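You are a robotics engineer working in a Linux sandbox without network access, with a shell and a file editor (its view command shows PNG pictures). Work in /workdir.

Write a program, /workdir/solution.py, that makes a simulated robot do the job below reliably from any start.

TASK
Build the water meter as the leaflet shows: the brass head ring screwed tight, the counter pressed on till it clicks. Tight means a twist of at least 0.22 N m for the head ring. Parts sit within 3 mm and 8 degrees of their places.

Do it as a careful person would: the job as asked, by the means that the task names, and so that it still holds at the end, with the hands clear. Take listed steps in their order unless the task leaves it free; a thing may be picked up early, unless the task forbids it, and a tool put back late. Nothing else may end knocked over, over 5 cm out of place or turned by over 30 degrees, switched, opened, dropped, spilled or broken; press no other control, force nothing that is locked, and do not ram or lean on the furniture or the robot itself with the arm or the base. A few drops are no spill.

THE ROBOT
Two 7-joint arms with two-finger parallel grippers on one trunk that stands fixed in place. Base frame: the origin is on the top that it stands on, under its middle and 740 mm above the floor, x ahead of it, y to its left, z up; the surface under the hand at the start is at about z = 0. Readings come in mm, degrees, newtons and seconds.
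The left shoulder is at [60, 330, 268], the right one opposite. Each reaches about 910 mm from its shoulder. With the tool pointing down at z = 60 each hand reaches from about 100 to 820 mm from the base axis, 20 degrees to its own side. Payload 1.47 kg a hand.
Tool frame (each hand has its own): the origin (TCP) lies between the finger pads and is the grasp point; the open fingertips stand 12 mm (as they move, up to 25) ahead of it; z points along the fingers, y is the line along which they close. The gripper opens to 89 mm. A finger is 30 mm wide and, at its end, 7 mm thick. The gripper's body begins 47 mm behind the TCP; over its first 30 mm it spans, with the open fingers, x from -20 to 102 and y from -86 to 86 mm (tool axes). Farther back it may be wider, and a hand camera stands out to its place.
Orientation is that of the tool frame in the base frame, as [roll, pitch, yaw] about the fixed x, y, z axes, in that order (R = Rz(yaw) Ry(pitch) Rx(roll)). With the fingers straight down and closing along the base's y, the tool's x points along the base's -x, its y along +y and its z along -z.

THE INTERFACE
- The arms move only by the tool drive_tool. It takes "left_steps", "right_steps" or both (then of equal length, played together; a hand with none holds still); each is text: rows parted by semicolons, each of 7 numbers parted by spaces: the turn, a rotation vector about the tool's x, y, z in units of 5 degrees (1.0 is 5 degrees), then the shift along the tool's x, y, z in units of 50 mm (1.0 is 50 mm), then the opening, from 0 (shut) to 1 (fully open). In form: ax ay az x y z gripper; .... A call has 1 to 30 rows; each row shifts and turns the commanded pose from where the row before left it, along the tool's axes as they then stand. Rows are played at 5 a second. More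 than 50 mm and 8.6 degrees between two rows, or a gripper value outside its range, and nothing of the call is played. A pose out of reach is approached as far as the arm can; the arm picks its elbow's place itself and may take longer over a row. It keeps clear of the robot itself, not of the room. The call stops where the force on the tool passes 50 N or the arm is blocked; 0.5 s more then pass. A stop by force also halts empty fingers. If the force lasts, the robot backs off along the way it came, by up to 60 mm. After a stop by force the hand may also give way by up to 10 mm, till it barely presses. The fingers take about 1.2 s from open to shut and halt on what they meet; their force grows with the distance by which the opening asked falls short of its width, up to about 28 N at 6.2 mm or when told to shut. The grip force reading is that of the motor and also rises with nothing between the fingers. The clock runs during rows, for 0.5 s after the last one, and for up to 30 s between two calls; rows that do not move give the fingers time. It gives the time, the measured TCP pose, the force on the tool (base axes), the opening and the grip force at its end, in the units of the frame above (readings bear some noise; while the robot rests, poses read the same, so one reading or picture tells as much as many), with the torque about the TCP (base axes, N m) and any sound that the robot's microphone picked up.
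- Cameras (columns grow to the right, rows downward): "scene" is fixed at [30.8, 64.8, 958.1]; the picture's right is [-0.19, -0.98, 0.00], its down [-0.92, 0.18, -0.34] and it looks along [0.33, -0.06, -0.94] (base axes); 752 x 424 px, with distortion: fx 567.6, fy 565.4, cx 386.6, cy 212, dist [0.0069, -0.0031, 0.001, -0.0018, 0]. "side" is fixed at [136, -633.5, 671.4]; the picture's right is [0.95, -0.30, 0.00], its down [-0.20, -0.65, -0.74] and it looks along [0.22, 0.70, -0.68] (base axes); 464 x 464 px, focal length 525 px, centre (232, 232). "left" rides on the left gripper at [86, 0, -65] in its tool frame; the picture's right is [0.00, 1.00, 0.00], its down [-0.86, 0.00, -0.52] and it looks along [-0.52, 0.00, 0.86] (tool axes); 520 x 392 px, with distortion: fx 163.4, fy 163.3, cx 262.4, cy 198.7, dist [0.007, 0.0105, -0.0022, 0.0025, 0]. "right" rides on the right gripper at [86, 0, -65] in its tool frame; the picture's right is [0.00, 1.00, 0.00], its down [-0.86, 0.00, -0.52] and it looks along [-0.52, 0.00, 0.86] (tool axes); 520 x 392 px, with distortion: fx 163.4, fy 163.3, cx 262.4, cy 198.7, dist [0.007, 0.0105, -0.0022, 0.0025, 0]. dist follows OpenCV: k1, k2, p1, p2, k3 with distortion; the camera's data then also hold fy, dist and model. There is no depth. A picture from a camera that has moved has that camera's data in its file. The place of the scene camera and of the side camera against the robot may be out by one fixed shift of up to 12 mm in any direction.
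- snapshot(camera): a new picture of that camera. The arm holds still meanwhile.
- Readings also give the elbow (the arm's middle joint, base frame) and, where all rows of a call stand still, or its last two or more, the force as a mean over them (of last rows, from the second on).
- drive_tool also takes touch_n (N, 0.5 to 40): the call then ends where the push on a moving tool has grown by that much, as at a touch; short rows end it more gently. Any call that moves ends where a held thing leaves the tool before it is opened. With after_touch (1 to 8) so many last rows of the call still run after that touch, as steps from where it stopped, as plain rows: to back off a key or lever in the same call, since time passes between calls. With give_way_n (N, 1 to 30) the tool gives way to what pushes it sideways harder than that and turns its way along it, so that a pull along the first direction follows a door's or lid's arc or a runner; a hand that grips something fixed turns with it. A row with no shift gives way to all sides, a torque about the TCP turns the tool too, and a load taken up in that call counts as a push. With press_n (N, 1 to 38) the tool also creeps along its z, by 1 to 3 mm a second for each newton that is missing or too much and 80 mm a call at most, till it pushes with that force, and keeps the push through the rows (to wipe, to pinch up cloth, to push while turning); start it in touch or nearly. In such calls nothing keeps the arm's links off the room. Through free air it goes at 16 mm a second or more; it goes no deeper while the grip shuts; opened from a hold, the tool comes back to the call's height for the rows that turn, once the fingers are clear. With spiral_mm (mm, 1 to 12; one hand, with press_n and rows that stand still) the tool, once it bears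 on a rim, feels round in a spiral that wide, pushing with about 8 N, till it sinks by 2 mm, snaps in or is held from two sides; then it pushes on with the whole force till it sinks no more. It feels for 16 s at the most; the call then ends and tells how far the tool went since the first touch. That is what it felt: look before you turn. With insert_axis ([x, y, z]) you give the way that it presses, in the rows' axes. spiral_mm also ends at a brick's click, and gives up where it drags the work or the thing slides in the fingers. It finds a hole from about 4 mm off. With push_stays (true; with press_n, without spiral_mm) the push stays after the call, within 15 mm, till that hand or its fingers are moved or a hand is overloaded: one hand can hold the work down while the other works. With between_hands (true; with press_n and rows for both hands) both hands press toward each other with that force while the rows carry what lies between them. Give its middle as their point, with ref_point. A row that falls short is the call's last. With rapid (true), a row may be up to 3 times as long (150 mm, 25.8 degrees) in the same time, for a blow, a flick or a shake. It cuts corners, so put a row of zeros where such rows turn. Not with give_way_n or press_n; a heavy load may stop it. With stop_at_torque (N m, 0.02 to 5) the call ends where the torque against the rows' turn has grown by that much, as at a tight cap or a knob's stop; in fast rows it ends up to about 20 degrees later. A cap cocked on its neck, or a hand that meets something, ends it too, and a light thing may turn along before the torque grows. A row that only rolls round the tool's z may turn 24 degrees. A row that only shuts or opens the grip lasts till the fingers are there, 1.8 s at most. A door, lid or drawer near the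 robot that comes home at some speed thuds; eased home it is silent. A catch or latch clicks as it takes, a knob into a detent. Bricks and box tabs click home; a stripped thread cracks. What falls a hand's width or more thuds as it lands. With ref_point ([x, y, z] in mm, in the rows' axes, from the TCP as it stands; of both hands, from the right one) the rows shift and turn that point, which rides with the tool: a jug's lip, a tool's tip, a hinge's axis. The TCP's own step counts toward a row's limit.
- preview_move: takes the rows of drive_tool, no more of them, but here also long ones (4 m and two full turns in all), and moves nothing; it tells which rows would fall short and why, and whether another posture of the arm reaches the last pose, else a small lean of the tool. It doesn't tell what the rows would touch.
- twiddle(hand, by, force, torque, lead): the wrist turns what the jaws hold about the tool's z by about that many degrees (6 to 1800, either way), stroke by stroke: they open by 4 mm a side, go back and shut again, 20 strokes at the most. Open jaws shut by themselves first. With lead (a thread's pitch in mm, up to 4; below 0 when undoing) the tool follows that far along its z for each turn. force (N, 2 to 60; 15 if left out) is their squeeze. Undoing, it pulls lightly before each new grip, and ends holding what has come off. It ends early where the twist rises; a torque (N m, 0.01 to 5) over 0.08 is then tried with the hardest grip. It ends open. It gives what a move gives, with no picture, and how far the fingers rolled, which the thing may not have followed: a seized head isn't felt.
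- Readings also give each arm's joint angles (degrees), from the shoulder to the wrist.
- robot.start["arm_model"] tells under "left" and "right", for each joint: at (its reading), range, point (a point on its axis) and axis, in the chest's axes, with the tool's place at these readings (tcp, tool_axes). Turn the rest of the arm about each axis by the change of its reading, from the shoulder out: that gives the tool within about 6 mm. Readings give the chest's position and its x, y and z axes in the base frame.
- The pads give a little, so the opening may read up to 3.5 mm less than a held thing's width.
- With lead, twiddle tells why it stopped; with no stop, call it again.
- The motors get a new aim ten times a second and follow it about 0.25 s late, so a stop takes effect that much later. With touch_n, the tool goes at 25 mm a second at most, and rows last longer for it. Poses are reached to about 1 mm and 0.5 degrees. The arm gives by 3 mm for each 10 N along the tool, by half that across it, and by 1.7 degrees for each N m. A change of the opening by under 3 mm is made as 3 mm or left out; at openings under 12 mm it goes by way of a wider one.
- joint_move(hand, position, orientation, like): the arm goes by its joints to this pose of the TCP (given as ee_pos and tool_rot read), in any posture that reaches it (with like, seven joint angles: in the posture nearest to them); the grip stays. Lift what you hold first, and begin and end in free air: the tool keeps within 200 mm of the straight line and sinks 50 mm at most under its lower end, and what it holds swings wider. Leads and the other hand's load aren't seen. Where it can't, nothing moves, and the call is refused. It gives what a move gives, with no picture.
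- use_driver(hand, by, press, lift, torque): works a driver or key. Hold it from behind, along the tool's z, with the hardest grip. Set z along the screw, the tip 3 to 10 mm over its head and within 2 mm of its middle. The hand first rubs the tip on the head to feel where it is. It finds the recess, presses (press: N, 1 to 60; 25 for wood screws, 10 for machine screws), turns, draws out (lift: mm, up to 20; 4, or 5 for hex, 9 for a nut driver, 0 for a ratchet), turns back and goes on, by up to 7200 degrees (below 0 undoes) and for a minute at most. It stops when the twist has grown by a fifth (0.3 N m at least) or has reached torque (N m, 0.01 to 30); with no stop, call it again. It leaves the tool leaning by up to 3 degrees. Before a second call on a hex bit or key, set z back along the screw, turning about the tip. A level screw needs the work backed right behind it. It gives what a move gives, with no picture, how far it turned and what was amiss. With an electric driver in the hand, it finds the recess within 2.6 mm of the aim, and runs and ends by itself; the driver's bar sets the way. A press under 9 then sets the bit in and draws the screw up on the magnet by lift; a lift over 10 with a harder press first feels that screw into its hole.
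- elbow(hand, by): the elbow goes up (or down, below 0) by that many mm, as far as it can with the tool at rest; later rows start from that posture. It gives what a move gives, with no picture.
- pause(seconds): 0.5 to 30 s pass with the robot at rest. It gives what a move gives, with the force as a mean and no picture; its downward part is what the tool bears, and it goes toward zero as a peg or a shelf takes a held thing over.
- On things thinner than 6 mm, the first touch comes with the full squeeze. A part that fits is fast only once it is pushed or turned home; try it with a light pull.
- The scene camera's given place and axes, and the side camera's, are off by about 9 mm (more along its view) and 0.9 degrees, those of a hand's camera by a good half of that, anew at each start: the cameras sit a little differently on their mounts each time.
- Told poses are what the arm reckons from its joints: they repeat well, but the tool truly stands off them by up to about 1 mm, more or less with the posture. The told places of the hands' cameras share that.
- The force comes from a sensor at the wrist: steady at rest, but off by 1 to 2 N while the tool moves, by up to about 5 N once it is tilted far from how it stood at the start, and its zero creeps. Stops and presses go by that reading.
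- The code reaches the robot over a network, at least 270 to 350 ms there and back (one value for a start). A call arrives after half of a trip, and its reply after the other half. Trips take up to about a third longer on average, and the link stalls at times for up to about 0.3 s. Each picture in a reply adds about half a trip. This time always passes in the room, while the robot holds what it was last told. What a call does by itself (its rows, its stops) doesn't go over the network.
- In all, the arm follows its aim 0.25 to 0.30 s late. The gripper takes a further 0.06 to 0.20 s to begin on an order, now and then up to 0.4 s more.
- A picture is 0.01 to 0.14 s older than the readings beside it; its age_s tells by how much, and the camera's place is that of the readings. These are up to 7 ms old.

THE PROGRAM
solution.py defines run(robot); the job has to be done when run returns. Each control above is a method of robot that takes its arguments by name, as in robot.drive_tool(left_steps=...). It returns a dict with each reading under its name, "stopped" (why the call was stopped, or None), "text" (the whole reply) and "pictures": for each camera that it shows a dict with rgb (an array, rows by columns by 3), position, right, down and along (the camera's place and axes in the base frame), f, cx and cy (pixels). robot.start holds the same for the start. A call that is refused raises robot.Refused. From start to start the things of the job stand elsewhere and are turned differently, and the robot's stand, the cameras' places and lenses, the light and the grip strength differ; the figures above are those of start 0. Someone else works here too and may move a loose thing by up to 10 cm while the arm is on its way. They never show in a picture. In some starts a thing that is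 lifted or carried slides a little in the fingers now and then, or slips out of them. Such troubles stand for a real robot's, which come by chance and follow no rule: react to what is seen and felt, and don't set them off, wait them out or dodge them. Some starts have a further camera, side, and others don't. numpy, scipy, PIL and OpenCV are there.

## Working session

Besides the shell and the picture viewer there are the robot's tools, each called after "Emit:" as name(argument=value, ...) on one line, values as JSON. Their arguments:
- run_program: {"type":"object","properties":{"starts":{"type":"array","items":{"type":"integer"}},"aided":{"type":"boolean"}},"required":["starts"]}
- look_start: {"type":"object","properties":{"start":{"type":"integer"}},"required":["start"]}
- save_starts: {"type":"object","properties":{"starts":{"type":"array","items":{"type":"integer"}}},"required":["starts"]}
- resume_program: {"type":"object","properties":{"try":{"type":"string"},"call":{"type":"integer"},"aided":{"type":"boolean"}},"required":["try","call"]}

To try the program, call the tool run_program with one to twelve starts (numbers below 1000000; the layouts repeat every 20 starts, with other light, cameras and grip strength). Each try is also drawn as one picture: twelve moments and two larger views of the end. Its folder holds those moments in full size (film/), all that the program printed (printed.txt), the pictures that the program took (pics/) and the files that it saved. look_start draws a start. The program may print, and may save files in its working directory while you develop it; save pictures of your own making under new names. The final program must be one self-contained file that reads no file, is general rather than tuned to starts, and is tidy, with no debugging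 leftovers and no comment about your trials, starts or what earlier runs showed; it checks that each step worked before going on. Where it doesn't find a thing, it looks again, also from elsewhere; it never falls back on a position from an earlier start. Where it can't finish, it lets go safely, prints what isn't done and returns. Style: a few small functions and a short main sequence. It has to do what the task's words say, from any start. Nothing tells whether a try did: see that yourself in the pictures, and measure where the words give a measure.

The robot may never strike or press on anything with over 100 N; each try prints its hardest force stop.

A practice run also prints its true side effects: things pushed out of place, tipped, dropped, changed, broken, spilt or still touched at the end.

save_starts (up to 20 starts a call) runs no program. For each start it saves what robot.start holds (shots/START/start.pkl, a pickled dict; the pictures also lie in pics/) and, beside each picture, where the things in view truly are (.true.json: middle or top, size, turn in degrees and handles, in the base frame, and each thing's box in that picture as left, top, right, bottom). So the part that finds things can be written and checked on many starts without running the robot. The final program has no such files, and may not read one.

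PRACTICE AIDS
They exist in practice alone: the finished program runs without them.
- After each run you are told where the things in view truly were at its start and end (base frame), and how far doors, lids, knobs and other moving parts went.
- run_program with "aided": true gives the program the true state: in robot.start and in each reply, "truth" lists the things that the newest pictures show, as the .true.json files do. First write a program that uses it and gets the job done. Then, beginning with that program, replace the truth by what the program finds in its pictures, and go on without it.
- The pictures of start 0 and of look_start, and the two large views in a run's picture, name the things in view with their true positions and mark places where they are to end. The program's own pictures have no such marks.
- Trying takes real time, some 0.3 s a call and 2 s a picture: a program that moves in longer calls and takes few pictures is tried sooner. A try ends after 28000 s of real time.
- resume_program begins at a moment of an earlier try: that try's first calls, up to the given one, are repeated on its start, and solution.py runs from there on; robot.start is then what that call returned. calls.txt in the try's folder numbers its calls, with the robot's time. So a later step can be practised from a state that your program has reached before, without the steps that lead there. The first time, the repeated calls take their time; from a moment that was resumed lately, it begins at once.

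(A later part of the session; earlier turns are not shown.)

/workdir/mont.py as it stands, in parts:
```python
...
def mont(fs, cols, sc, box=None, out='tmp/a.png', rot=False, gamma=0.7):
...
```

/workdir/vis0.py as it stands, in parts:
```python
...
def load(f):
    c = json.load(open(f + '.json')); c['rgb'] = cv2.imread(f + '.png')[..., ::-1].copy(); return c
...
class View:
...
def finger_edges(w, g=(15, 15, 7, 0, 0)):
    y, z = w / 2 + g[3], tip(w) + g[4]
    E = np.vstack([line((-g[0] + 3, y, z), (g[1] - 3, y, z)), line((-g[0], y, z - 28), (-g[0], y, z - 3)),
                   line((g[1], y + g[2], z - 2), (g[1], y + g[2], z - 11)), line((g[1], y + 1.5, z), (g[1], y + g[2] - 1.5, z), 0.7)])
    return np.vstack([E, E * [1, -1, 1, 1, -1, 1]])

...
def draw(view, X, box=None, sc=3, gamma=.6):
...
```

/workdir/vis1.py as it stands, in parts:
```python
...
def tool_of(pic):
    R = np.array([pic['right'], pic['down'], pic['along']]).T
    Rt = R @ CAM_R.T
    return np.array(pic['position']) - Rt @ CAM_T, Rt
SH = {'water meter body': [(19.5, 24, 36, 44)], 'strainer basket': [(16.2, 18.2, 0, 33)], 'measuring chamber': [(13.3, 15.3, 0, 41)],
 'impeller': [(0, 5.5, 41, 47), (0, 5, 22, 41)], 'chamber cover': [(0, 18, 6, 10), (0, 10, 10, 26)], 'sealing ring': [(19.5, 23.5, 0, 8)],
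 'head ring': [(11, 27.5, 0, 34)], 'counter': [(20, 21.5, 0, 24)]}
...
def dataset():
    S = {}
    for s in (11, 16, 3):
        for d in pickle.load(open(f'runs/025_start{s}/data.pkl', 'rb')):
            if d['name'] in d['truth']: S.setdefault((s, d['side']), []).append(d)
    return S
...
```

```bash
cd /workdir && cat vis0.py vis1.py t6.py t9.py mont.py && cat tmp/layouts.txt
```

```text
import numpy as np, cv2, json, glob, pickle
from scipy.spatial.transform import Rotation as Rot
rng = np.random.default_rng(1)
def tip(w):
    return np.sqrt(55 ** 2 - (w / 2 - 8.9) ** 2) - 30.0
def load(f):
    c = json.load(open(f + '.json')); c['rgb'] = cv2.imread(f + '.png')[..., ::-1].copy(); return c
CAM_T = np.array([86., 0, -65]); A_ = np.radians(31.0)
class View:
    def __init__(s, pic, mount=np.zeros(6)):
        R = np.array([pic['right'], pic['down'], pic['along']]).T
        s.t, s.R = pic['position'] + R @ mount[:3], R @ Rot.from_rotvec(mount[3:], degrees=True).as_matrix()
        K = np.array([[pic['f'], 0, pic['cx'] - 0.5], [0, pic.get('fy', pic['f']), pic['cy'] - 0.5], [0, 0, 1]])
        s.K = K * [[2], [2], [1]]
        h, w = pic['rgb'].shape[:2]
        maps = cv2.initUndistortRectifyMap(K, np.array(pic.get('dist', np.zeros(5)), float), None, s.K, (2 * w, 2 * h), cv2.CV_32FC1)
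        s.rgb = cv2.GaussianBlur(cv2.remap(np.float32(pic['rgb']), *maps, cv2.INTER_CUBIC, borderMode=cv2.BORDER_REPLICATE), (0, 0), 1.0)
        gx, gy = cv2.Scharr(s.rgb, -1, 1, 0), cv2.Scharr(s.rgb, -1, 0, 1)
        energy = (gx * gx + gy * gy).sum(2)
        scale = cv2.GaussianBlur(energy, (0, 0), 6) + 6 * np.median(energy)
        field = np.dstack([(gx * gx - gy * gy).sum(2) / scale, (2 * gx * gy).sum(2) / scale])
        s.fields = [cv2.GaussianBlur(field, (0, 0), 3) * 2, field]
    def project(s, X):
        P = (X - s.t) @ (s.K @ s.R.T).T
        return np.float32(P[..., :2] / np.maximum(P[..., 2:], 1))
    def read(s, img, X):
        return cv2.remap(img, s.project(X), None, cv2.INTER_LINEAR)
    def match(s, X, T, sharp):
        uv = s.project(X)
        du, dv = np.moveaxis(s.project(X + T) - uv, -1, 0)
        f = cv2.remap(s.fields[sharp], uv, None, cv2.INTER_LINEAR)
        return ((dv * dv - du * du) * f[..., 0] - 2 * du * dv * f[..., 1]) / (du * du + dv * dv + 1e-6)

def climb(score, spread, n=300, rounds=14):
    mean, cov = np.zeros(len(spread)), np.diag(np.square(spread, dtype=float))
    for k in range(rounds):
        v = rng.multivariate_normal(mean, cov, n * (1 + 2 * (k == 0)))
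        s = score(v, k > 3)
        best = v[np.argsort(-s)[:n // 10]]
        mean, cov = best.mean(0), 0.75 * np.cov(best.T) + 0.25 * cov
    return mean, score(mean[None], True)[0]

def line(a, b, step=1.5):
    n = int(np.linalg.norm(np.subtract(b, a)) / step) + 2
    X = np.linspace(a, b, n)
    return np.c_[X, np.tile((X[1] - X[0]) / np.linalg.norm(X[1] - X[0]), (n, 1))]

def finger_edges(w, g=(15, 15, 7, 0, 0)):
    y, z = w / 2 + g[3], tip(w) + g[4]
    E = np.vstack([line((-g[0] + 3, y, z), (g[1] - 3, y, z)), line((-g[0], y, z - 28), (-g[0], y, z - 3)),
                   line((g[1], y + g[2], z - 2), (g[1], y + g[2], z - 11)), line((g[1], y + 1.5, z), (g[1], y + g[2] - 1.5, z), 0.7)])
    return np.vstack([E, E * [1, -1, 1, 1, -1, 1]])

def tool_of(pic):
    R = np.array([pic['right'], pic['down'], pic['along']]).T
    C = np.array([[0, 1, 0], [-np.cos(A_), 0, -np.sin(A_)], [-np.sin(A_), 0, np.cos(A_)]]).T
    Rt = R @ C.T
    return np.array(pic['position']) - Rt @ CAM_T, Rt

def draw(view, X, box=None, sc=3, gamma=.6):
    im = (255 * (np.clip(view.rgb, 0, 255) / 255) ** gamma).astype(np.uint8)[..., ::-1]
    uv = view.project(X)
    if box is None: box = [int(v) for v in (*(uv.min(0) - 20), *(uv.max(0) + 20))]
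    box = [max(b, 0) for b in box]
    im = cv2.resize(im[box[1]:box[3], box[0]:box[2]], None, fx=sc, fy=sc, interpolation=cv2.INTER_CUBIC)
    for u, v in (uv - box[:2] + 0.5) * sc - 0.5: cv2.circle(im, (int(round(u)), int(round(v))), 1, (255, 0, 255), -1)
    return im
from vis0 import *
np.set_printoptions(suppress=True,precision=2,linewidth=200)
A_ = np.radians(31.13)
CAM_R = np.array([[0, 1, 0], [-np.cos(A_), 0, -np.sin(A_)], [-np.sin(A_), 0, np.cos(A_)]]).T
def tool_of(pic):
    R = np.array([pic['right'], pic['down'], pic['along']]).T
    Rt = R @ CAM_R.T
    return np.array(pic['position']) - Rt @ CAM_T, Rt
SH = {'water meter body': [(19.5, 24, 36, 44)], 'strainer basket': [(16.2, 18.2, 0, 33)], 'measuring chamber': [(13.3, 15.3, 0, 41)],
 'impeller': [(0, 5.5, 41, 47), (0, 5, 22, 41)], 'chamber cover': [(0, 18, 6, 10), (0, 10, 10, 26)], 'sealing ring': [(19.5, 23.5, 0, 8)],
 'head ring': [(11, 27.5, 0, 34)], 'counter': [(20, 21.5, 0, 24)]}
def inside(X, solids):
    r = np.hypot(X[..., 0], X[..., 1])
    return np.any([(r > a + 0.3 * np.sign(a) - 1e-9) & (r < b - 0.3) & (X[..., 2] > lo + 0.3) & (X[..., 2] < hi - 0.3) for a, b, lo, hi in solids], 0)
def circle(r, z, step=1.5):
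    a = np.linspace(0, 2 * np.pi, int(6.3 * r / step), endpoint=False)
    return np.c_[r * np.cos(a), r * np.sin(a), a * 0 + z, -np.sin(a), np.cos(a), a * 0]
def outline(solids, eye, tags=False):
    E = []; tg = []
    for i, (a, b, lo, hi) in enumerate(solids):
        new = [circle(b, hi), circle(b, lo)] + ([circle(a, hi)] if a else [np.zeros((0, 6))])
        for turn in np.arctan2(eye[1], eye[0]) + np.array([-1, 1]) * np.arccos(min(1, b / np.hypot(*eye[:2]))):
            x, y = b * np.cos(turn), b * np.sin(turn)
            new.append(line((x, y, lo + 1), (x, y, hi - 1)) if np.hypot(*eye[:2]) > 1.5 * b else np.zeros((0, 6)))
        E += new; tg += [np.full(len(e), 10 * i + min(j, 3)) for j, e in enumerate(new)]
    E = np.vstack(E); tg = np.concatenate(tg)
    ray = eye - E[:, :3]
    ray = E[:, None, :3] + ray[:, None] / np.linalg.norm(ray, axis=1)[:, None, None] * np.arange(1, 70)[:, None]
    ok = ~inside(ray, solids).any(1)
    return (E[ok], tg[ok]) if tags else E[ok]
def foot(d):
    t = d['truth'][d['name']]
    return np.array([*t['centre'][:2], t['foot_top_z'][0]], float)
def dataset():
    S = {}
    for s in (11, 16, 3):
        for d in pickle.load(open(f'runs/025_start{s}/data.pkl', 'rb')):
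            if d['name'] in d['truth']: S.setdefault((s, d['side']), []).append(d)
    return S
def moved(v, X, T, m):
    Q = Rot.from_rotvec(m[:, 3:], degrees=True).as_matrix()
    return ((X - v.t) @ v.R - m[:, None, :3]) @ Q @ v.R.T + v.t, T @ v.R @ Q @ v.R.T
def fit1(v, solids, c, spread=(3, 3, .01)):
    E = outline(solids, v.t - c)
    d, q = climb(lambda d, sharp: v.match(E[:, :3] + c + d[:, None], E[:, 3:], sharp).mean(1), spread, 200, 12)
    return c + d, q

def outline(solids, eye, crease=0.4):
    E = []
    for a, b, lo, hi in solids:
        for r, z, out in ((b, hi, 1), (b, lo, 0), (a, hi, -1)):
            if r:
                C = circle(r, z)
                E.append(np.c_[C, np.where(out * ((eye - C[:, :3])[:, :2] * C[:, :2]).sum(1) > 0, crease, 1)])
        if np.hypot(*eye[:2]) > 1.5 * b and hi - lo > 3:
            for turn in np.arctan2(eye[1], eye[0]) + np.array([-1, 1]) * np.arccos(b / np.hypot(*eye[:2])):
                L = line(*[(b * np.cos(turn), b * np.sin(turn), z) for z in (lo + 1, hi - 1)], 2.5)
                E.append(np.c_[L, np.ones(len(L))])
    E = np.vstack(E)
    ray = eye - E[:, :3]
    ray = E[:, None, :3] + ray[:, None] / np.linalg.norm(ray, axis=1)[:, None, None] * np.arange(1, 70)[:, None]
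    return E[~inside(ray, solids).any(1)]
def sc(v, E, c, sharp=True):
    return v.match(E[:, :3] + np.reshape(c, (-1, 1, 3)), E[:, 3:6], sharp) @ E[:, 6] / E[:, 6].sum()
def fit1(v, solids, c, spread=(3, 3, .01)):
    E = outline(solids, v.t - c)
    d, q = climb(lambda d, sharp: sc(v, E, c + d, sharp), spread, 200, 12)
    return c + d, q
def remount(v, pic, m):
    R = np.array([pic['right'], pic['down'], pic['along']]).T
    v.t, v.R = pic['position'] + R @ m[:3], R @ Rot.from_rotvec(m[3:6], degrees=True).as_matrix()
from vis0 import *
from mont import mont
st=pickle.load(open('shots/0/start.pkl','rb'))
for side in ('left','right'):
    pic=st['pictures'][side]; R=Rot.from_euler('xyz',st[side+'_tool_rot'],degrees=True).as_matrix()
    print(R.T@(np.array(pic['position'])-st[side+'_ee_pos']), R.T@pic['along'], np.degrees(np.arcsin((R.T@pic['along'])[0])))
def calib(pics,ws,g=(15,15,7,0,0)):
    V=[View(p) for p in pics]; E=[]
    for p,w in zip(pics,ws):
        t,R=tool_of(p); e=finger_edges(w,g); E.append((e[:,:3]@R.T+t,e[:,3:]@R.T))
    def score(m,sharp):
        Q=Rot.from_rotvec(m[:,3:],degrees=True).as_matrix(); s=0
        for v,(X,T) in zip(V,E):
            Xc=((X-v.t)@v.R-m[:,None,:3])@Q; Tc=T@v.R@Q
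            s=s+v.match(Xc@v.R.T+v.t,Tc@v.R.T,sharp).mean(1)/len(V)
        return s-0.01*((m[:,3:]/0.3)**2).sum(1)
    return climb(score,[4,4,4,.3,.3,.3],rounds=20),E
if __name__=='__main__':
  ims=[];M=[]
  for s in range(20):
    for side in ('left','right'):
        p=load(f'shots/{s}/pics/000_{side}'); (m,q),E=calib([p],[88.7]); M.append(m)
        print(s,side,m.round(2),round(q,2))
        if len(ims)<4: ims.append(draw(View(p,m),E[0][0],sc=4))
  print(np.mean(M,0),np.std(M,0))
  mont(ims,1,1,gamma=1)
from vis1 import *
from scipy.optimize import minimize
S = dataset(); M = pickle.load(open('tmp/mounts.pkl', 'rb'))
SH.update({'water meter body': [(20, 23.6, 38, 44)], 'strainer basket': [(16.3, 18.5, 0, 33)], 'measuring chamber': [(13.3, 15.6, 0, 41)],
 'impeller': [(0, 5.5, 42, 47), (0, 5, 24, 42)], 'chamber cover': [(0, 18.2, 6, 9), (0, 10, 9, 26)], 'sealing ring': [(19.5, 23.7, 0, 8)], 'counter': [(20, 21.5, 0, 24.4)]})
for key, D in S.items():
    for d in D: d['v'] = View(d['pic'], M[key][:6]); d['c'] = foot(d) + [*M[key][6:], 0]
for it in range(3):
    for key, D in S.items():
        for d in D: d['E'] = outline(SH[d['name']], d['v'].t - d['c'])
        def score(m, sharp):
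            s = 0
            for d in D:
                X, T = moved(d['v'], d['E'][:, :3] + d['c'], d['E'][:, 3:6], m)
                s = s + d['v'].match(X, T, True) @ d['E'][:, 6] / d['E'][:, 6].sum()
            return s / len(D) - 0.003 * (((m[:, 3:] + M[key][3:6]) / 0.4) ** 2).sum(1)
        m, q = climb(score, [.7, .7, 1, .3, .3, .3], 100, 10)
        M[key][:6] += m
        for d in D: remount(d['v'], d['pic'], M[key])
        for n in SH:
            G = [d for d in D if d['name'] == n]
            if len(G) < 2: continue
            o, _ = climb(lambda o, sharp: sum(sc(d['v'], d['E'], d['c'] + o) for d in G), [.4, .4, .01], 60, 6)
            for d in G: d['c'] = d['c'] + o
        print(key, M[key][:6], round(q, 3))
    for n in SH:
        G = [d for D in S.values() for d in D if d['name'] == n][::2 if 'body' in n else 1]
        sh = np.array(SH[n], float)
        for i, j in np.ndindex(sh.shape):
            if sh[i, j] == 0 or (i, j) in ((1, 2),) and 'cover' in n or 'impeller' in n and (i, j) == (1, 3): continue
            best = []
            for dv in (-.4, -.2, 0, .2, .4):
                t = sh.copy(); t[i, j] += dv
                if 'cover' in n: t[1, 2] = t[0, 3]
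                if 'impeller' in n: t[1, 3] = t[0, 2]
                best.append((np.mean([sc(d['v'], outline(t, d['v'].t - d['c']), d['c'])[0] for d in G]), t))
            q, sh = max(best, key=lambda b: b[0])
        SH[n] = [tuple(map(float, r)) for r in sh.round(2)]; print(n, SH[n], round(q, 2))
pickle.dump((M, SH, {(k, d['name']): d['c'] for k, D in S.items() for d in D}), open('tmp/fit.pkl', 'wb'))
for n in SH:
    e = np.array([[*(fit1(d['v'], SH[n], d['c'])[0] - d['c'])[:2], *(fit1(d['v'], SH[n], d['c'], (2, 2, 2))[0] - d['c']), *(d['c'] - foot(d))[:2]] for D in S.values() for d in D if d['name'] == n])
    print(n, 'rms', np.sqrt((e ** 2).mean(0)), 'max', np.abs(e).max(0))
import cv2,sys,glob,numpy as np
# usage: mont.py glob cols scale [x0 y0 x1 y1] 
def mont(fs, cols, sc, box=None, out='tmp/a.png', rot=False, gamma=0.7):
    ims=[]
    for f in fs:
        i=cv2.imread(f) if isinstance(f,str) else f
        i=(255*(i/255.)**gamma).astype(np.uint8)
        if box: i=i[box[1]:box[3],box[0]:box[2]]
        if rot: i=cv2.rotate(i,cv2.ROTATE_180)
        i=cv2.resize(i,None,fx=sc,fy=sc,interpolation=cv2.INTER_CUBIC)
        if isinstance(f,str): cv2.putText(i,f.split('/')[-1][:-4],(3,14),0,0.5,(0,255,255),1)
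        ims.append(i)
    H=max(i.shape[0] for i in ims); W=max(i.shape[1] for i in ims)
    ims=[cv2.copyMakeBorder(i,0,H-i.shape[0],0,W-i.shape[1],0) for i in ims]
    while len(ims)%cols: ims.append(np.zeros_like(ims[0]))
    cv2.imwrite(out,np.vstack([np.hstack(ims[j:j+cols]) for j in range(0,len(ims),cols)]))
if __name__=='__main__':
    a=sys.argv
    fs=[f for f in sorted(glob.glob(a[1])) if '/000_' not in f]
    mont(fs,int(a[2]),float(a[3]),[int(v) for v in a[4:8]] or None)
--- 0
   chamber cover          [359, 323, 18] [36, 36, 26] 143 0 5 
   counter                [327, -329, 17] [43, 43, 24] 171 0 5 
   head ring              [335, -249, 22] [55, 55, 34] -118 0 5 
   impeller               [259, 354, 24] [25, 22, 47] 165 0 0 
   measuring chamber      [401, 205, 26] [31, 31, 41] 39 0 5 
   meter head tray        [362, -283, 6] [240, 210, 11] -97 0 0 
   meter insert tray      [320, 220, 6] [240, 210, 11] -90 0 0 
   sealing ring           [150, -196, 4] [47, 47, 8] -16 0 0 
   strainer basket        [168, 192, 17] [37, 37, 33] -122 0 0 
   water meter body       [340, -20, 22] [170, 110, 44] -6 0 0 
   water meter leaflet    [607, 82, 133] [420, 193, 265] -87 0 0 
--- 1
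   chamber cover          [411, 353, 13] [36, 36, 26] 132 0 0 
   counter                [377, -123, 17] [43, 43, 24] 27 0 5 
   head ring              [299, -141, 22] [55, 55, 34] 161 0 5 
   impeller               [182, 406, 29] [25, 22, 47] 47 0 5 
   measuring chamber      [290, 374, 26] [31, 31, 41] -134 0 5 
   meter head tray        [289, -55, 6] [240, 210, 11] -81 0 0 
   meter insert tray      [270, 470, 6] [240, 210, 11] -90 0 0 
   sealing ring           [220, 9, 9] [47, 47, 8] 20 0 5 
   strainer basket        [62, 460, 17] [37, 37, 33] -57 0 0 
   water meter body       [256, 232, 22] [170, 110, 44] 167 0 0 
   water meter leaflet    [562, 254, 133] [420, 193, 265] -93 0 0 
--- 2
   chamber cover          [409, 134, 18] [36, 36, 26] -121 0 5 
   counter                [343, -245, 17] [43, 43, 24] -22 0 5 
   head ring              [382, -360, 22] [55, 55, 34] -116 0 5 
   impeller               [91, 98, 24] [25, 22, 47] 140 0 0 
   measuring chamber      [317, 77, 26] [31, 31, 41] -71 0 5 
   meter head tray        [313, -318, 6] [240, 210, 11] -96 0 0 
   meter insert tray      [320, 170, 6] [240, 210, 11] -90 0 0 
   sealing ring           [271, -258, 9] [47, 47, 8] -96 0 5 
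   strainer basket        [271, 210, 22] [37, 37, 33] 70 0 5 
   water meter body       [267, -64, 22] [170, 110, 44] 94 0 0 
   water meter leaflet    [578, 21, 133] [420, 193, 265] -85 0 0 
--- 3
   chamber cover          [393, 5, 18] [36, 36, 26] -138 0 5 
   counter                [294, -438, 17] [43, 43, 24] -49 0 5 
   head ring              [375, -395, 22] [55, 55, 34] -26 0 5 
   impeller               [119, 46, 24] [25, 22, 47] -71 0 0 
   measuring chamber      [340, 121, 26] [31, 31, 41] -20 0 5 
   meter head tray        [313, -386, 6] [240, 210, 11] -91 0 0 
   meter insert tray      [325, 107, 6] [240, 210, 11] -88 0 0 
   sealing ring           [255, -316, 9] [47, 47, 8] -55 0 5 
   strainer basket        [279, 51, 22] [37, 37, 33] -88 0 5 
   water meter body       [353, -117, 22] [170, 110, 44] -163 0 0 
   water meter leaflet    [615, -216, 133] [420, 193, 265] -88 0 0 
--- 4
   chamber cover          [300, 124, 18] [36, 36, 26] -112 0 5 
   counter                [253, -361, 17] [43, 43, 24] 31 0 5 
   head ring              [333, -210, 22] [55, 55, 34] 38 0 5 
   impeller               [-20, 202, 24] [25, 22, 47] 165 0 0 
   measuring chamber      [275, 214, 26] [31, 31, 41] -22 0 5 
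   meter head tray        [280, -281, 6] [240, 210, 11] -91 0 0 
   meter insert tray      [245, 213, 6] [240, 210, 11] -89 0 0 
   sealing ring           [36, -222, 4] [47, 47, 8] 47 0 0 
   strainer basket        [181, 300, 22] [37, 37, 33] 56 0 5 
   water meter body       [267, -13, 22] [170, 110, 44] -165 0 0 
   water meter leaflet    [513, -85, 133] [420, 193, 265] -93 0 0 
--- 5
   chamber cover          [312, 134, 18] [36, 36, 26] 110 0 5 
   counter                [279, -381, 17] [43, 43, 24] 77 0 5 
   head ring              [242, -224, 22] [55, 55, 34] 109 0 5 
   impeller               [227, 238, 29] [25, 22, 47] -73 0 5 
   measuring chamber      [281, 209, 26] [31, 31, 41] -171 0 5 
   meter head tray        [241, -313, 6] [240, 210, 11] -93 0 0 
   meter insert tray      [286, 162, 6] [240, 210, 11] -89 0 0 
   sealing ring           [161, -328, 9] [47, 47, 8] -107 0 5 
   strainer basket        [129, 239, 17] [37, 37, 33] -65 0 0 
   water meter body       [267, -72, 22] [170, 110, 44] -34 0 0 
   water meter leaflet    [553, -119, 133] [420, 193, 265] -94 0 0 
--- 6
   chamber cover          [337, 213, 18] [36, 36, 26] -166 0 5 
   counter                [217, -174, 17] [43, 43, 24] 136 0 5 
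   head ring              [321, -209, 22] [55, 55, 34] -88 0 5 
   impeller               [231, 215, 29] [25, 22, 47] 13 0 5 
   measuring chamber      [302, 303, 26] [31, 31, 41] 110 0 5 
   meter head tray        [278, -260, 6] [240, 210, 11] -88 0 0 
   meter insert tray      [295, 206, 6] [240, 210, 11] -83 0 0 
   sealing ring           [34, -219, 4] [47, 47, 8] -31 0 0 
   strainer basket        [38, 195, 17] [37, 37, 33] -140 0 0 
   water meter body       [200, -50, 22] [170, 110, 44] -172 0 0 
   water meter leaflet    [572, 12, 133] [420, 193, 265] -89 0 0 
--- 7
   chamber cover          [421, 189, 18] [36, 36, 26] 83 0 5 
   counter                [345, -377, 17] [43, 43, 24] -166 0 5 
   head ring              [397, -273, 22] [55, 55, 34] -100 0 5 
   impeller               [135, 155, 24] [25, 22, 47] -84 0 0 
   measuring chamber      [409, 270, 26] [31, 31, 41] 180 0 5 
   meter head tray        [323, -285, 6] [240, 210, 11] -73 0 0 
   meter insert tray      [330, 209, 6] [240, 210, 11] -86 0 0 
   sealing ring           [238, -233, 9] [47, 47, 8] -108 0 5 
   strainer basket        [66, 159, 17] [37, 37, 33] 66 0 0 
   water meter body       [237, -16, 22] [170, 110, 44] -165 0 0 
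   water meter leaflet    [601, 75, 133] [420, 193, 265] -93 0 0 
--- 8
   chamber cover          [424, 144, 18] [36, 36, 26] -119 0 5 
   counter                [301, -395, 17] [43, 43, 24] 92 0 5 
   head ring              [365, -311, 22] [55, 55, 34] 111 0 5 
   impeller               [274, 244, 29] [25, 22, 47] 39 0 5 
   measuring chamber      [357, 264, 26] [31, 31, 41] -149 0 5 
   meter head tray        [297, -299, 6] [240, 210, 11] -79 0 0 
   meter insert tray      [351, 245, 6] [240, 210, 11] -92 0 0 
   sealing ring           [211, -253, 9] [47, 47, 8] -120 0 5 
   strainer basket        [192, 197, 17] [37, 37, 33] 6 0 0 
   water meter body       [363, -23, 22] [170, 110, 44] 136 0 0 
   water meter leaflet    [613, 59, 133] [420, 193, 265] -92 0 0 
--- 9
   chamber cover          [284, 15, 18] [36, 36, 26] -132 0 5 
   counter                [246, -379, 17] [43, 43, 24] -112 0 5 
   head ring              [297, -463, 22] [55, 55, 34] 103 0 5 
   impeller               [173, 37, 29] [25, 22, 47] 81 0 5 
   measuring chamber      [220, 69, 26] [31, 31, 41] 15 0 5 
   meter insert tray      [210, 39, 6] [240, 210, 11] -90 0 0 
   sealing ring           [56, -421, 4] [47, 47, 8] 45 0 0 
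   strainer basket        [81, 108, 17] [37, 37, 33] 79 0 0 
   water meter body       [262, -160, 22] [170, 110, 44] -179 0 0 
   water meter leaflet    [515, -164, 133] [420, 193, 265] -89 0 0 
--- 10
   chamber cover          [430, 51, 18] [36, 36, 26] 33 0 5 
   counter                [310, -351, 17] [43, 43, 24] 67 0 5 
   head ring              [417, -473, 22] [55, 55, 34] -58 0 5 
   impeller               [266, 161, 29] [25, 22, 47] -161 0 5 
   measuring chamber      [345, 196, 26] [31, 31, 41] -2 0 5 
   meter head tray        [346, -391, 6] [240, 210, 11] -84 0 0 
   meter insert tray      [336, 146, 6] [240, 210, 11] -85 0 0 
   sealing ring           [162, -324, 4] [47, 47, 8] 46 0 0 
   strainer basket        [112, 89, 17] [37, 37, 33] -54 0 0 
   water meter body       [279, -126, 22] [170, 110, 44] 33 0 0 
   water meter leaflet    [592, -17, 133] [420, 193, 265] -92 0 0 
--- 11
   chamber cover          [329, 180, 18] [36, 36, 26] -94 0 5 
   counter                [363, -234, 17] [43, 43, 24] -63 0 5 
   head ring              [385, -365, 22] [55, 55, 34] 18 0 5 
   impeller               [204, 234, 29] [25, 22, 47] -10 0 5 
   measuring chamber      [345, 324, 26] [31, 31, 41] -100 0 5 
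   meter head tray        [302, -296, 6] [240, 210, 11] -78 0 0 
   meter insert tray      [293, 238, 6] [240, 210, 11] -94 0 0 
   sealing ring           [240, -321, 9] [47, 47, 8] -76 0 5 
   strainer basket        [250, 194, 22] [37, 37, 33] 69 0 5 
   water meter body       [290, 9, 22] [170, 110, 44] -165 0 0 
   water meter leaflet    [579, 24, 133] [420, 193, 265] -90 0 0 
--- 12
   chamber cover          [412, 52, 18] [36, 36, 26] 50 0 5 
   counter                [343, -462, 17] [43, 43, 24] -13 0 5 
   head ring              [388, -381, 22] [55, 55, 34] -172 0 5 
   impeller               [264, 112, 29] [25, 22, 47] -14 0 5 
   measuring chamber      [301, 28, 26] [31, 31, 41] 113 0 5 
   meter head tray        [320, -410, 6] [240, 210, 11] -90 0 0 
   meter insert tray      [327, 82, 6] [240, 210, 11] -100 0 0 
   sealing ring           [145, -434, 4] [47, 47, 8] -143 0 0 
   strainer basket        [271, 190, 22] [37, 37, 33] 39 0 5 
   water meter body       [293, -172, 22] [170, 110, 44] -113 0 0 
   water meter leaflet    [624, -251, 133] [420, 193, 265] -90 0 0 
--- 13
   chamber cover          [318, 132, 18] [36, 36, 26] -139 0 5 
   counter                [307, -323, 17] [43, 43, 24] -86 0 5 
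   head ring              [372, -279, 22] [55, 55, 34] 84 0 5 
   impeller               [168, 189, 29] [25, 22, 47] -26 0 5 
   measuring chamber      [239, 303, 26] [31, 31, 41] 99 0 5 
   meter head tray        [314, -280, 6] [240, 210, 11] -86 0 0 
   meter insert tray      [259, 217, 6] [240, 210, 11] -93 0 0 
   sealing ring           [93, -230, 4] [47, 47, 8] 150 0 0 
   strainer basket        [218, 203, 22] [37, 37, 33] 90 0 5 
   water meter body       [288, -10, 22] [170, 110, 44] -172 0 0 
   water meter leaflet    [551, -18, 133] [420, 193, 265] -91 0 0 
--- 14
   chamber cover          [272, 141, 18] [36, 36, 26] -115 0 5 
   counter                [314, -463, 17] [43, 43, 24] -61 0 5 
   head ring              [298, -381, 22] [55, 55, 34] 166 0 5 
   impeller               [230, 210, 29] [25, 22, 47] -90 0 5 
   measuring chamber      [265, 44, 26] [31, 31, 41] -172 0 5 
   meter insert tray      [296, 128, 6] [240, 210, 11] -96 0 0 
   sealing ring           [184, -364, 9] [47, 47, 8] -118 0 5 
   strainer basket        [49, 81, 17] [37, 37, 33] 10 0 0 
   water meter body       [283, -121, 22] [170, 110, 44] 146 0 0 
   water meter leaflet    [565, -145, 133] [420, 193, 265] -89 0 0 
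--- 15
   chamber cover          [317, 131, 18] [36, 36, 26] 51 0 5 
   counter                [314, -230, 17] [43, 43, 24] -70 0 5 
   head ring              [393, -229, 22] [55, 55, 34] 79 0 5 
   impeller               [282, 239, 29] [25, 22, 47] 80 0 5 
   measuring chamber      [315, 324, 26] [31, 31, 41] -21 0 5 
   meter head tray        [320, -260, 6] [240, 210, 11] -90 0 0 
   meter insert tray      [334, 235, 6] [240, 210, 11] -85 0 0 
   sealing ring           [144, -231, 4] [47, 47, 8] 143 0 0 
   strainer basket        [103, 179, 17] [37, 37, 33] 121 0 0 
   water meter body       [342, -33, 22] [170, 110, 44] -29 0 0 
   water meter leaflet    [580, -30, 133] [420, 193, 265] -92 0 0 
--- 16
   chamber cover          [376, 144, 18] [36, 36, 26] -83 0 5 
   counter                [348, -384, 17] [43, 43, 24] 50 0 5 
   head ring              [286, -220, 22] [55, 55, 34] 92 0 5 
   impeller               [221, 234, 29] [25, 22, 47] -159 0 5 
   measuring chamber      [362, 243, 26] [31, 31, 41] -165 0 5 
   meter head tray        [262, -314, 6] [240, 210, 11] -81 0 0 
   meter insert tray      [296, 185, 6] [240, 210, 11] -79 0 0 
   sealing ring           [199, -326, 9] [47, 47, 8] -55 0 5 
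   strainer basket        [121, 173, 17] [37, 37, 33] -99 0 0 
   water meter body       [228, -64, 22] [170, 110, 44] -80 0 0 
   water meter leaflet    [567, -123, 133] [420, 193, 265] -93 0 0 
--- 17
   chamber cover          [440, 277, 15] [36, 36, 26] -16 12 -2 
   counter                [291, -291, 17] [43, 43, 24] -105 0 5 
   head ring              [370, -233, 22] [55, 55, 34] 10 0 5 
   impeller               [106, 216, 24] [25, 22, 47] -96 0 0 
   measuring chamber      [312, 249, 26] [31, 31, 41] 87 0 5 
   meter head tray        [312, -254, 6] [240, 210, 11] -105 0 0 
   meter insert tray      [320, 220, 6] [240, 210, 11] -90 0 0 
   sealing ring           [280, -188, 9] [47, 47, 8] -105 0 5 
   strainer basket        [251, 149, 22] [37, 37, 33] -122 0 5 
   water meter body       [368, 8, 22] [170, 110, 44] -177 0 0 
   water meter leaflet    [606, -62, 133] [420, 193, 265] -97 0 0 
--- 18
   chamber cover          [385, 39, 13] [36, 36, 26] -164 0 0 
   counter                [301, -353, 17] [43, 43, 24] -107 0 5 
   head ring              [302, -278, 22] [55, 55, 34] -82 0 5 
   impeller               [222, 172, 29] [25, 22, 47] 20 0 5 
   measuring chamber      [314, 240, 26] [31, 31, 41] 178 0 5 
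   meter head tray        [266, -334, 6] [240, 210, 11] -82 0 0 
   meter insert tray      [294, 197, 6] [240, 210, 11] -95 0 0 
   sealing ring           [211, -286, 9] [47, 47, 8] -82 0 5 
   strainer basket        [94, 116, 17] [37, 37, 33] -28 0 0 
   water meter body       [193, -70, 22] [170, 110, 44] 115 0 0 
   water meter leaflet    [540, -15, 133] [420, 193, 265] -88 0 0 
--- 19
   chamber cover          [285, 139, 18] [36, 36, 26] 84 0 5 
   counter                [337, -367, 17] [43, 43, 24] -86 0 5 
   head ring              [284, -301, 22] [55, 55, 34] -85 0 5 
   impeller               [178, 231, 29] [25, 22, 47] 24 0 5 
   measuring chamber      [359, 215, 21] [31, 31, 41] -7 0 0 
   meter head tray        [311, -281, 6] [240, 210, 11] -81 0 0 
   meter insert tray      [236, 217, 6] [240, 210, 11] -94 0 0 
   sealing ring           [76, -188, 4] [47, 47, 8] 31 0 0 
   strainer basket        [164, 310, 22] [37, 37, 33] 145 0 5 
   water meter body       [326, -20, 22] [170, 110, 44] 147 0 0 
   water meter leaflet    [570, -123, 133] [420, 193, 265] -88 0 0 
```

View /workdir/start0/pics/000_scene.png

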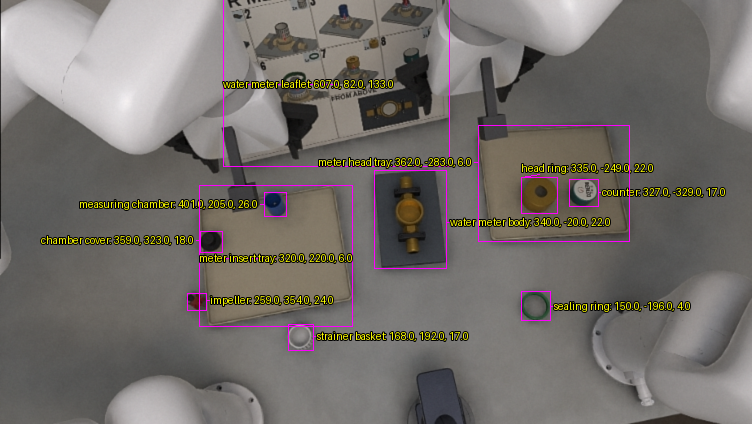

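```bash
cd /workdir && tail -30 solution.py && cat > ta.py <<'E'
from vis1 import *
from mont import mont
D=pickle.load(open('runs/025_start11/data.pkl','rb'))
for i,d in enumerate(D): print(i,d['side'],d['name'],d['w'],d['p'].round(),Rot.from_matrix(d['R']).as_euler('xyz',degrees=True).round())
mont([D[i]['pic']['rgb'][...,::-1].copy() for i in (0,2,4,5)],2,1.5)
E
python ta.py
```

```text
    return p[k[i]], R[k[i]]

def carry(A, B, z):
    yaw = np.arange(-180, 180, 15); R = pose(yaw, 0)
    q, k, room = A.postures(np.tile([*B, z], (len(yaw), 1)), R)
    assert A.travel(q, -2 * np.minimum(room, 60), floor=z - 15, ceiling=260, tilt=35) is not None
    A.say('over')

import pickle
def run(robot):
    cell = Cell(robot); L, Rr = cell.arms
    T = truth(robot.start); B = np.array(T['water meter body']['centre'][:2]); data = []
    def rec(A, name):
        p0 = A.p; A.read(robot.pause(seconds=0.5)); pic, r = A.snap()
        data.append(dict(pic=pic, side=A.side, p=A.p, R=A.R, w=A.w, name=name, truth=truth(r), q=A.q, p0=p0, aim=A.aim))
    for A, names in ((L, ('strainer basket', 'measuring chamber', 'impeller', 'chamber cover')), (Rr, ('sealing ring', 'head ring', 'counter'))):
        O = cell.other(A)
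        O.visit([330, 400 if O is L else -400, 230], pose(0))
        ws = [88.7, 60, 45, 30, 15, 0] * 2
        for yaw, z, dx in ((0, 80, 0), (0, 150, 40), (60, 80, 50), (120, 80, 10), (180, 80, 40), (180, 150, 0), (-120, 80, 0), (-60, 80, 50), (90, 130, 70), (-90, 110, 20)):
            R = pose(yaw); A.hold(1, ws.pop(0))
            if len(A.postures(np.array([*B, z]) - R[:, 0] * dx, R)[0]) and A.visit(np.array([*B, z]) - R[:, 0] * dx, R, floor=78): rec(A, 'water meter body')
        A.hold(1, 88.7)
        for n in names:
            c = np.array(T[n]['centre'][:2])
            for yaw, z, dx, lean in ((0, 80, 0, 0), (90, 80, 40, 0), (180, 90, 0, 20), (-90, 80, 10, 0)):
                R = pose(yaw, lean); p = np.array([*c, z]) - R[:, 0] * dx - R[:, 2] * [1, 1, 0] * 70
                if len(A.postures(p, R)[0]) and A.visit(p, R, floor=78): rec(A, n)
    pickle.dump(data, open('data.pkl', 'wb'))
    print(len(data))
0 left water meter body 88.9 [290.   9.  80.] [180.   0. 180.]
1 left water meter body 60.1 [330.   9. 150.] [180.   0. 180.]
2 left water meter body 44.7 [315.  52.  80.] [ 180.    0. -120.]
3 left water meter body 29.9 [285.  18.  80.] [180.   0. -60.]
4 left water meter body 14.8 [250.   9.  80.] [180.  -0.  -0.]
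5 left water meter body 0.0 [290.   8. 150.] [180.  -0.  -0.]
6 left water meter body 88.4 [290.   9.  80.] [-180.    0.   60.]
7 left water meter body 60.3 [315. -34.  80.] [-180.   -0.  120.]
8 left water meter body 44.5 [290.  78. 130.] [-180.   -0.  -90.]
9 left water meter body 29.6 [290. -11. 110.] [180.   0.  90.]
10 left strainer basket 88.4 [250. 194.  80.] [-180.    0. -180.]
11 left strainer basket 88.4 [250. 234.  80.] [-180.    0.  -90.]
12 left strainer basket 88.4 [274. 194.  90.] [-180.   20.    0.]
13 left strainer basket 88.4 [250. 184.  79.] [-180.    0.   90.]
14 left measuring chamber 88.4 [345. 324.  80.] [180.   0. 180.]
15 left measuring chamber 88.4 [345. 364.  80.] [180.  -0. -90.]
16 left measuring chamber 88.4 [369. 324.  90.] [180.  20.  -0.]
17 left measuring chamber 88.4 [345. 314.  80.] [180.  -0.  90.]
18 left impeller 88.4 [204. 234.  80.] [-180.    0. -180.]
19 left impeller 88.4 [204. 274.  80.] [180.   0. -90.]
20 left impeller 88.4 [228. 234.  90.] [180.  20.  -0.]
21 left impeller 88.4 [204. 224.  80.] [180.   0.  90.]
22 left chamber cover 88.4 [329. 180.  80.] [180.   0. 180.]
23 left chamber cover 88.4 [329. 220.  80.] [-180.    0.  -90.]
24 left chamber cover 88.4 [353. 180.  90.] [180.  20.  -0.]
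25 left chamber cover 88.4 [329. 170.  80.] [-180.    0.   90.]
26 right water meter body 59.5 [315. -34.  80.] [-180.    0.  120.]
27 right sealing ring 88.9 [ 240. -281.   80.] [180.   0. -90.]
28 right sealing ring 88.9 [ 264. -321.   90.] [180.  20.  -0.]
29 right sealing ring 88.9 [ 240. -330.   80.] [180.  -0.  90.]
30 right head ring 88.9 [ 385. -364.   80.] [180.   0. 180.]
31 right head ring 88.9 [ 385. -325.   80.] [180.   0. -90.]
32 right head ring 88.9 [ 385. -375.   80.] [180.  -0.  90.]
33 right counter 88.9 [ 363. -234.   80.] [-180.   -0. -180.]
34 right counter 88.9 [ 363. -194.   80.] [180.  -0. -90.]
35 right counter 88.9 [ 388. -234.   90.] [-180.   20.   -0.]
36 right counter 88.9 [ 363. -244.   80.] [-180.    0.   90.]
```

View /workdir/tmp/a.png

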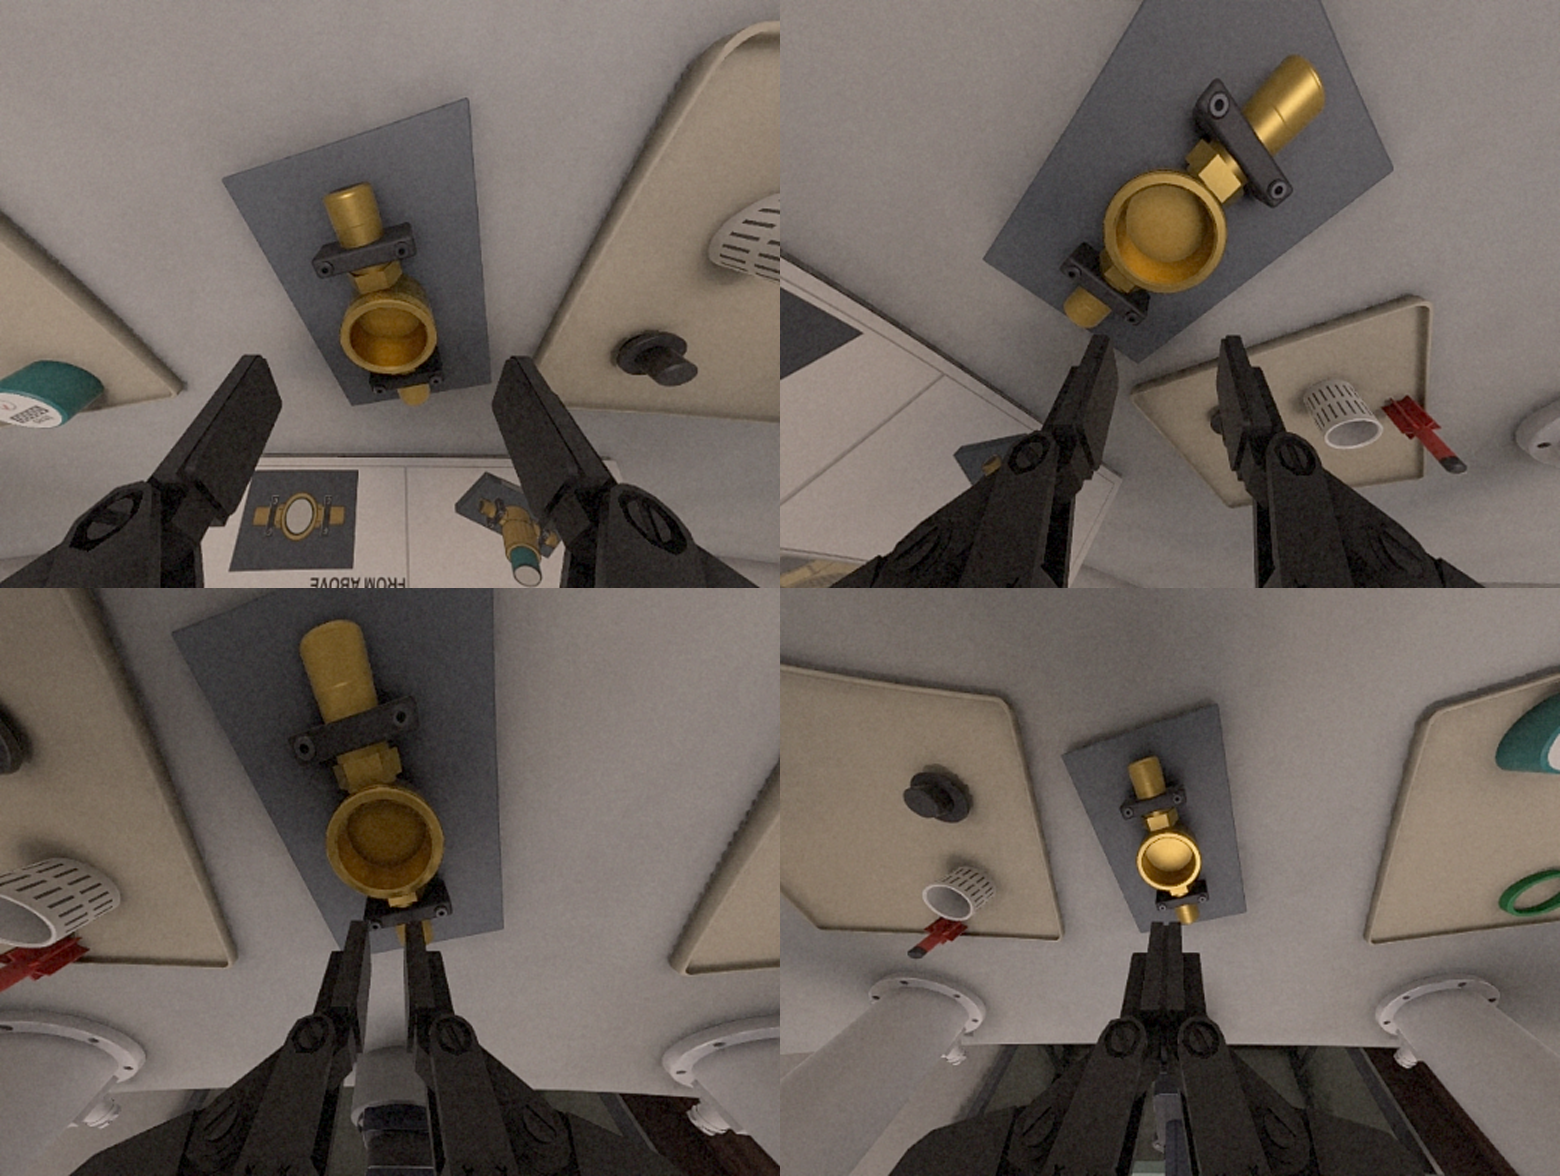

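```bash
cd /workdir && cat > tb.py <<'E'
from vis1 import *
from mont import mont
S=dataset(); M,SH,C=pickle.load(open('tmp/fit.pkl','rb'))
ims=[]
for key in ((11,'left'),(16,'right')):
  seen=set()
  for d in S[key]:
    w=round(d['w']/15)
    if w in seen or w in (1,3): continue
    seen.add(w)
    v=View(d['pic'],M[key][:6]); t,R=tool_of(d['pic'])
    e=finger_edges(d['w']); ims.append(draw(v,e[:,:3]@R.T+t,sc=3 if w<6 else 2.5,gamma=.45))
mont(ims,2,1,gamma=1)
E
python tb.py
```

```text
(no output)
```

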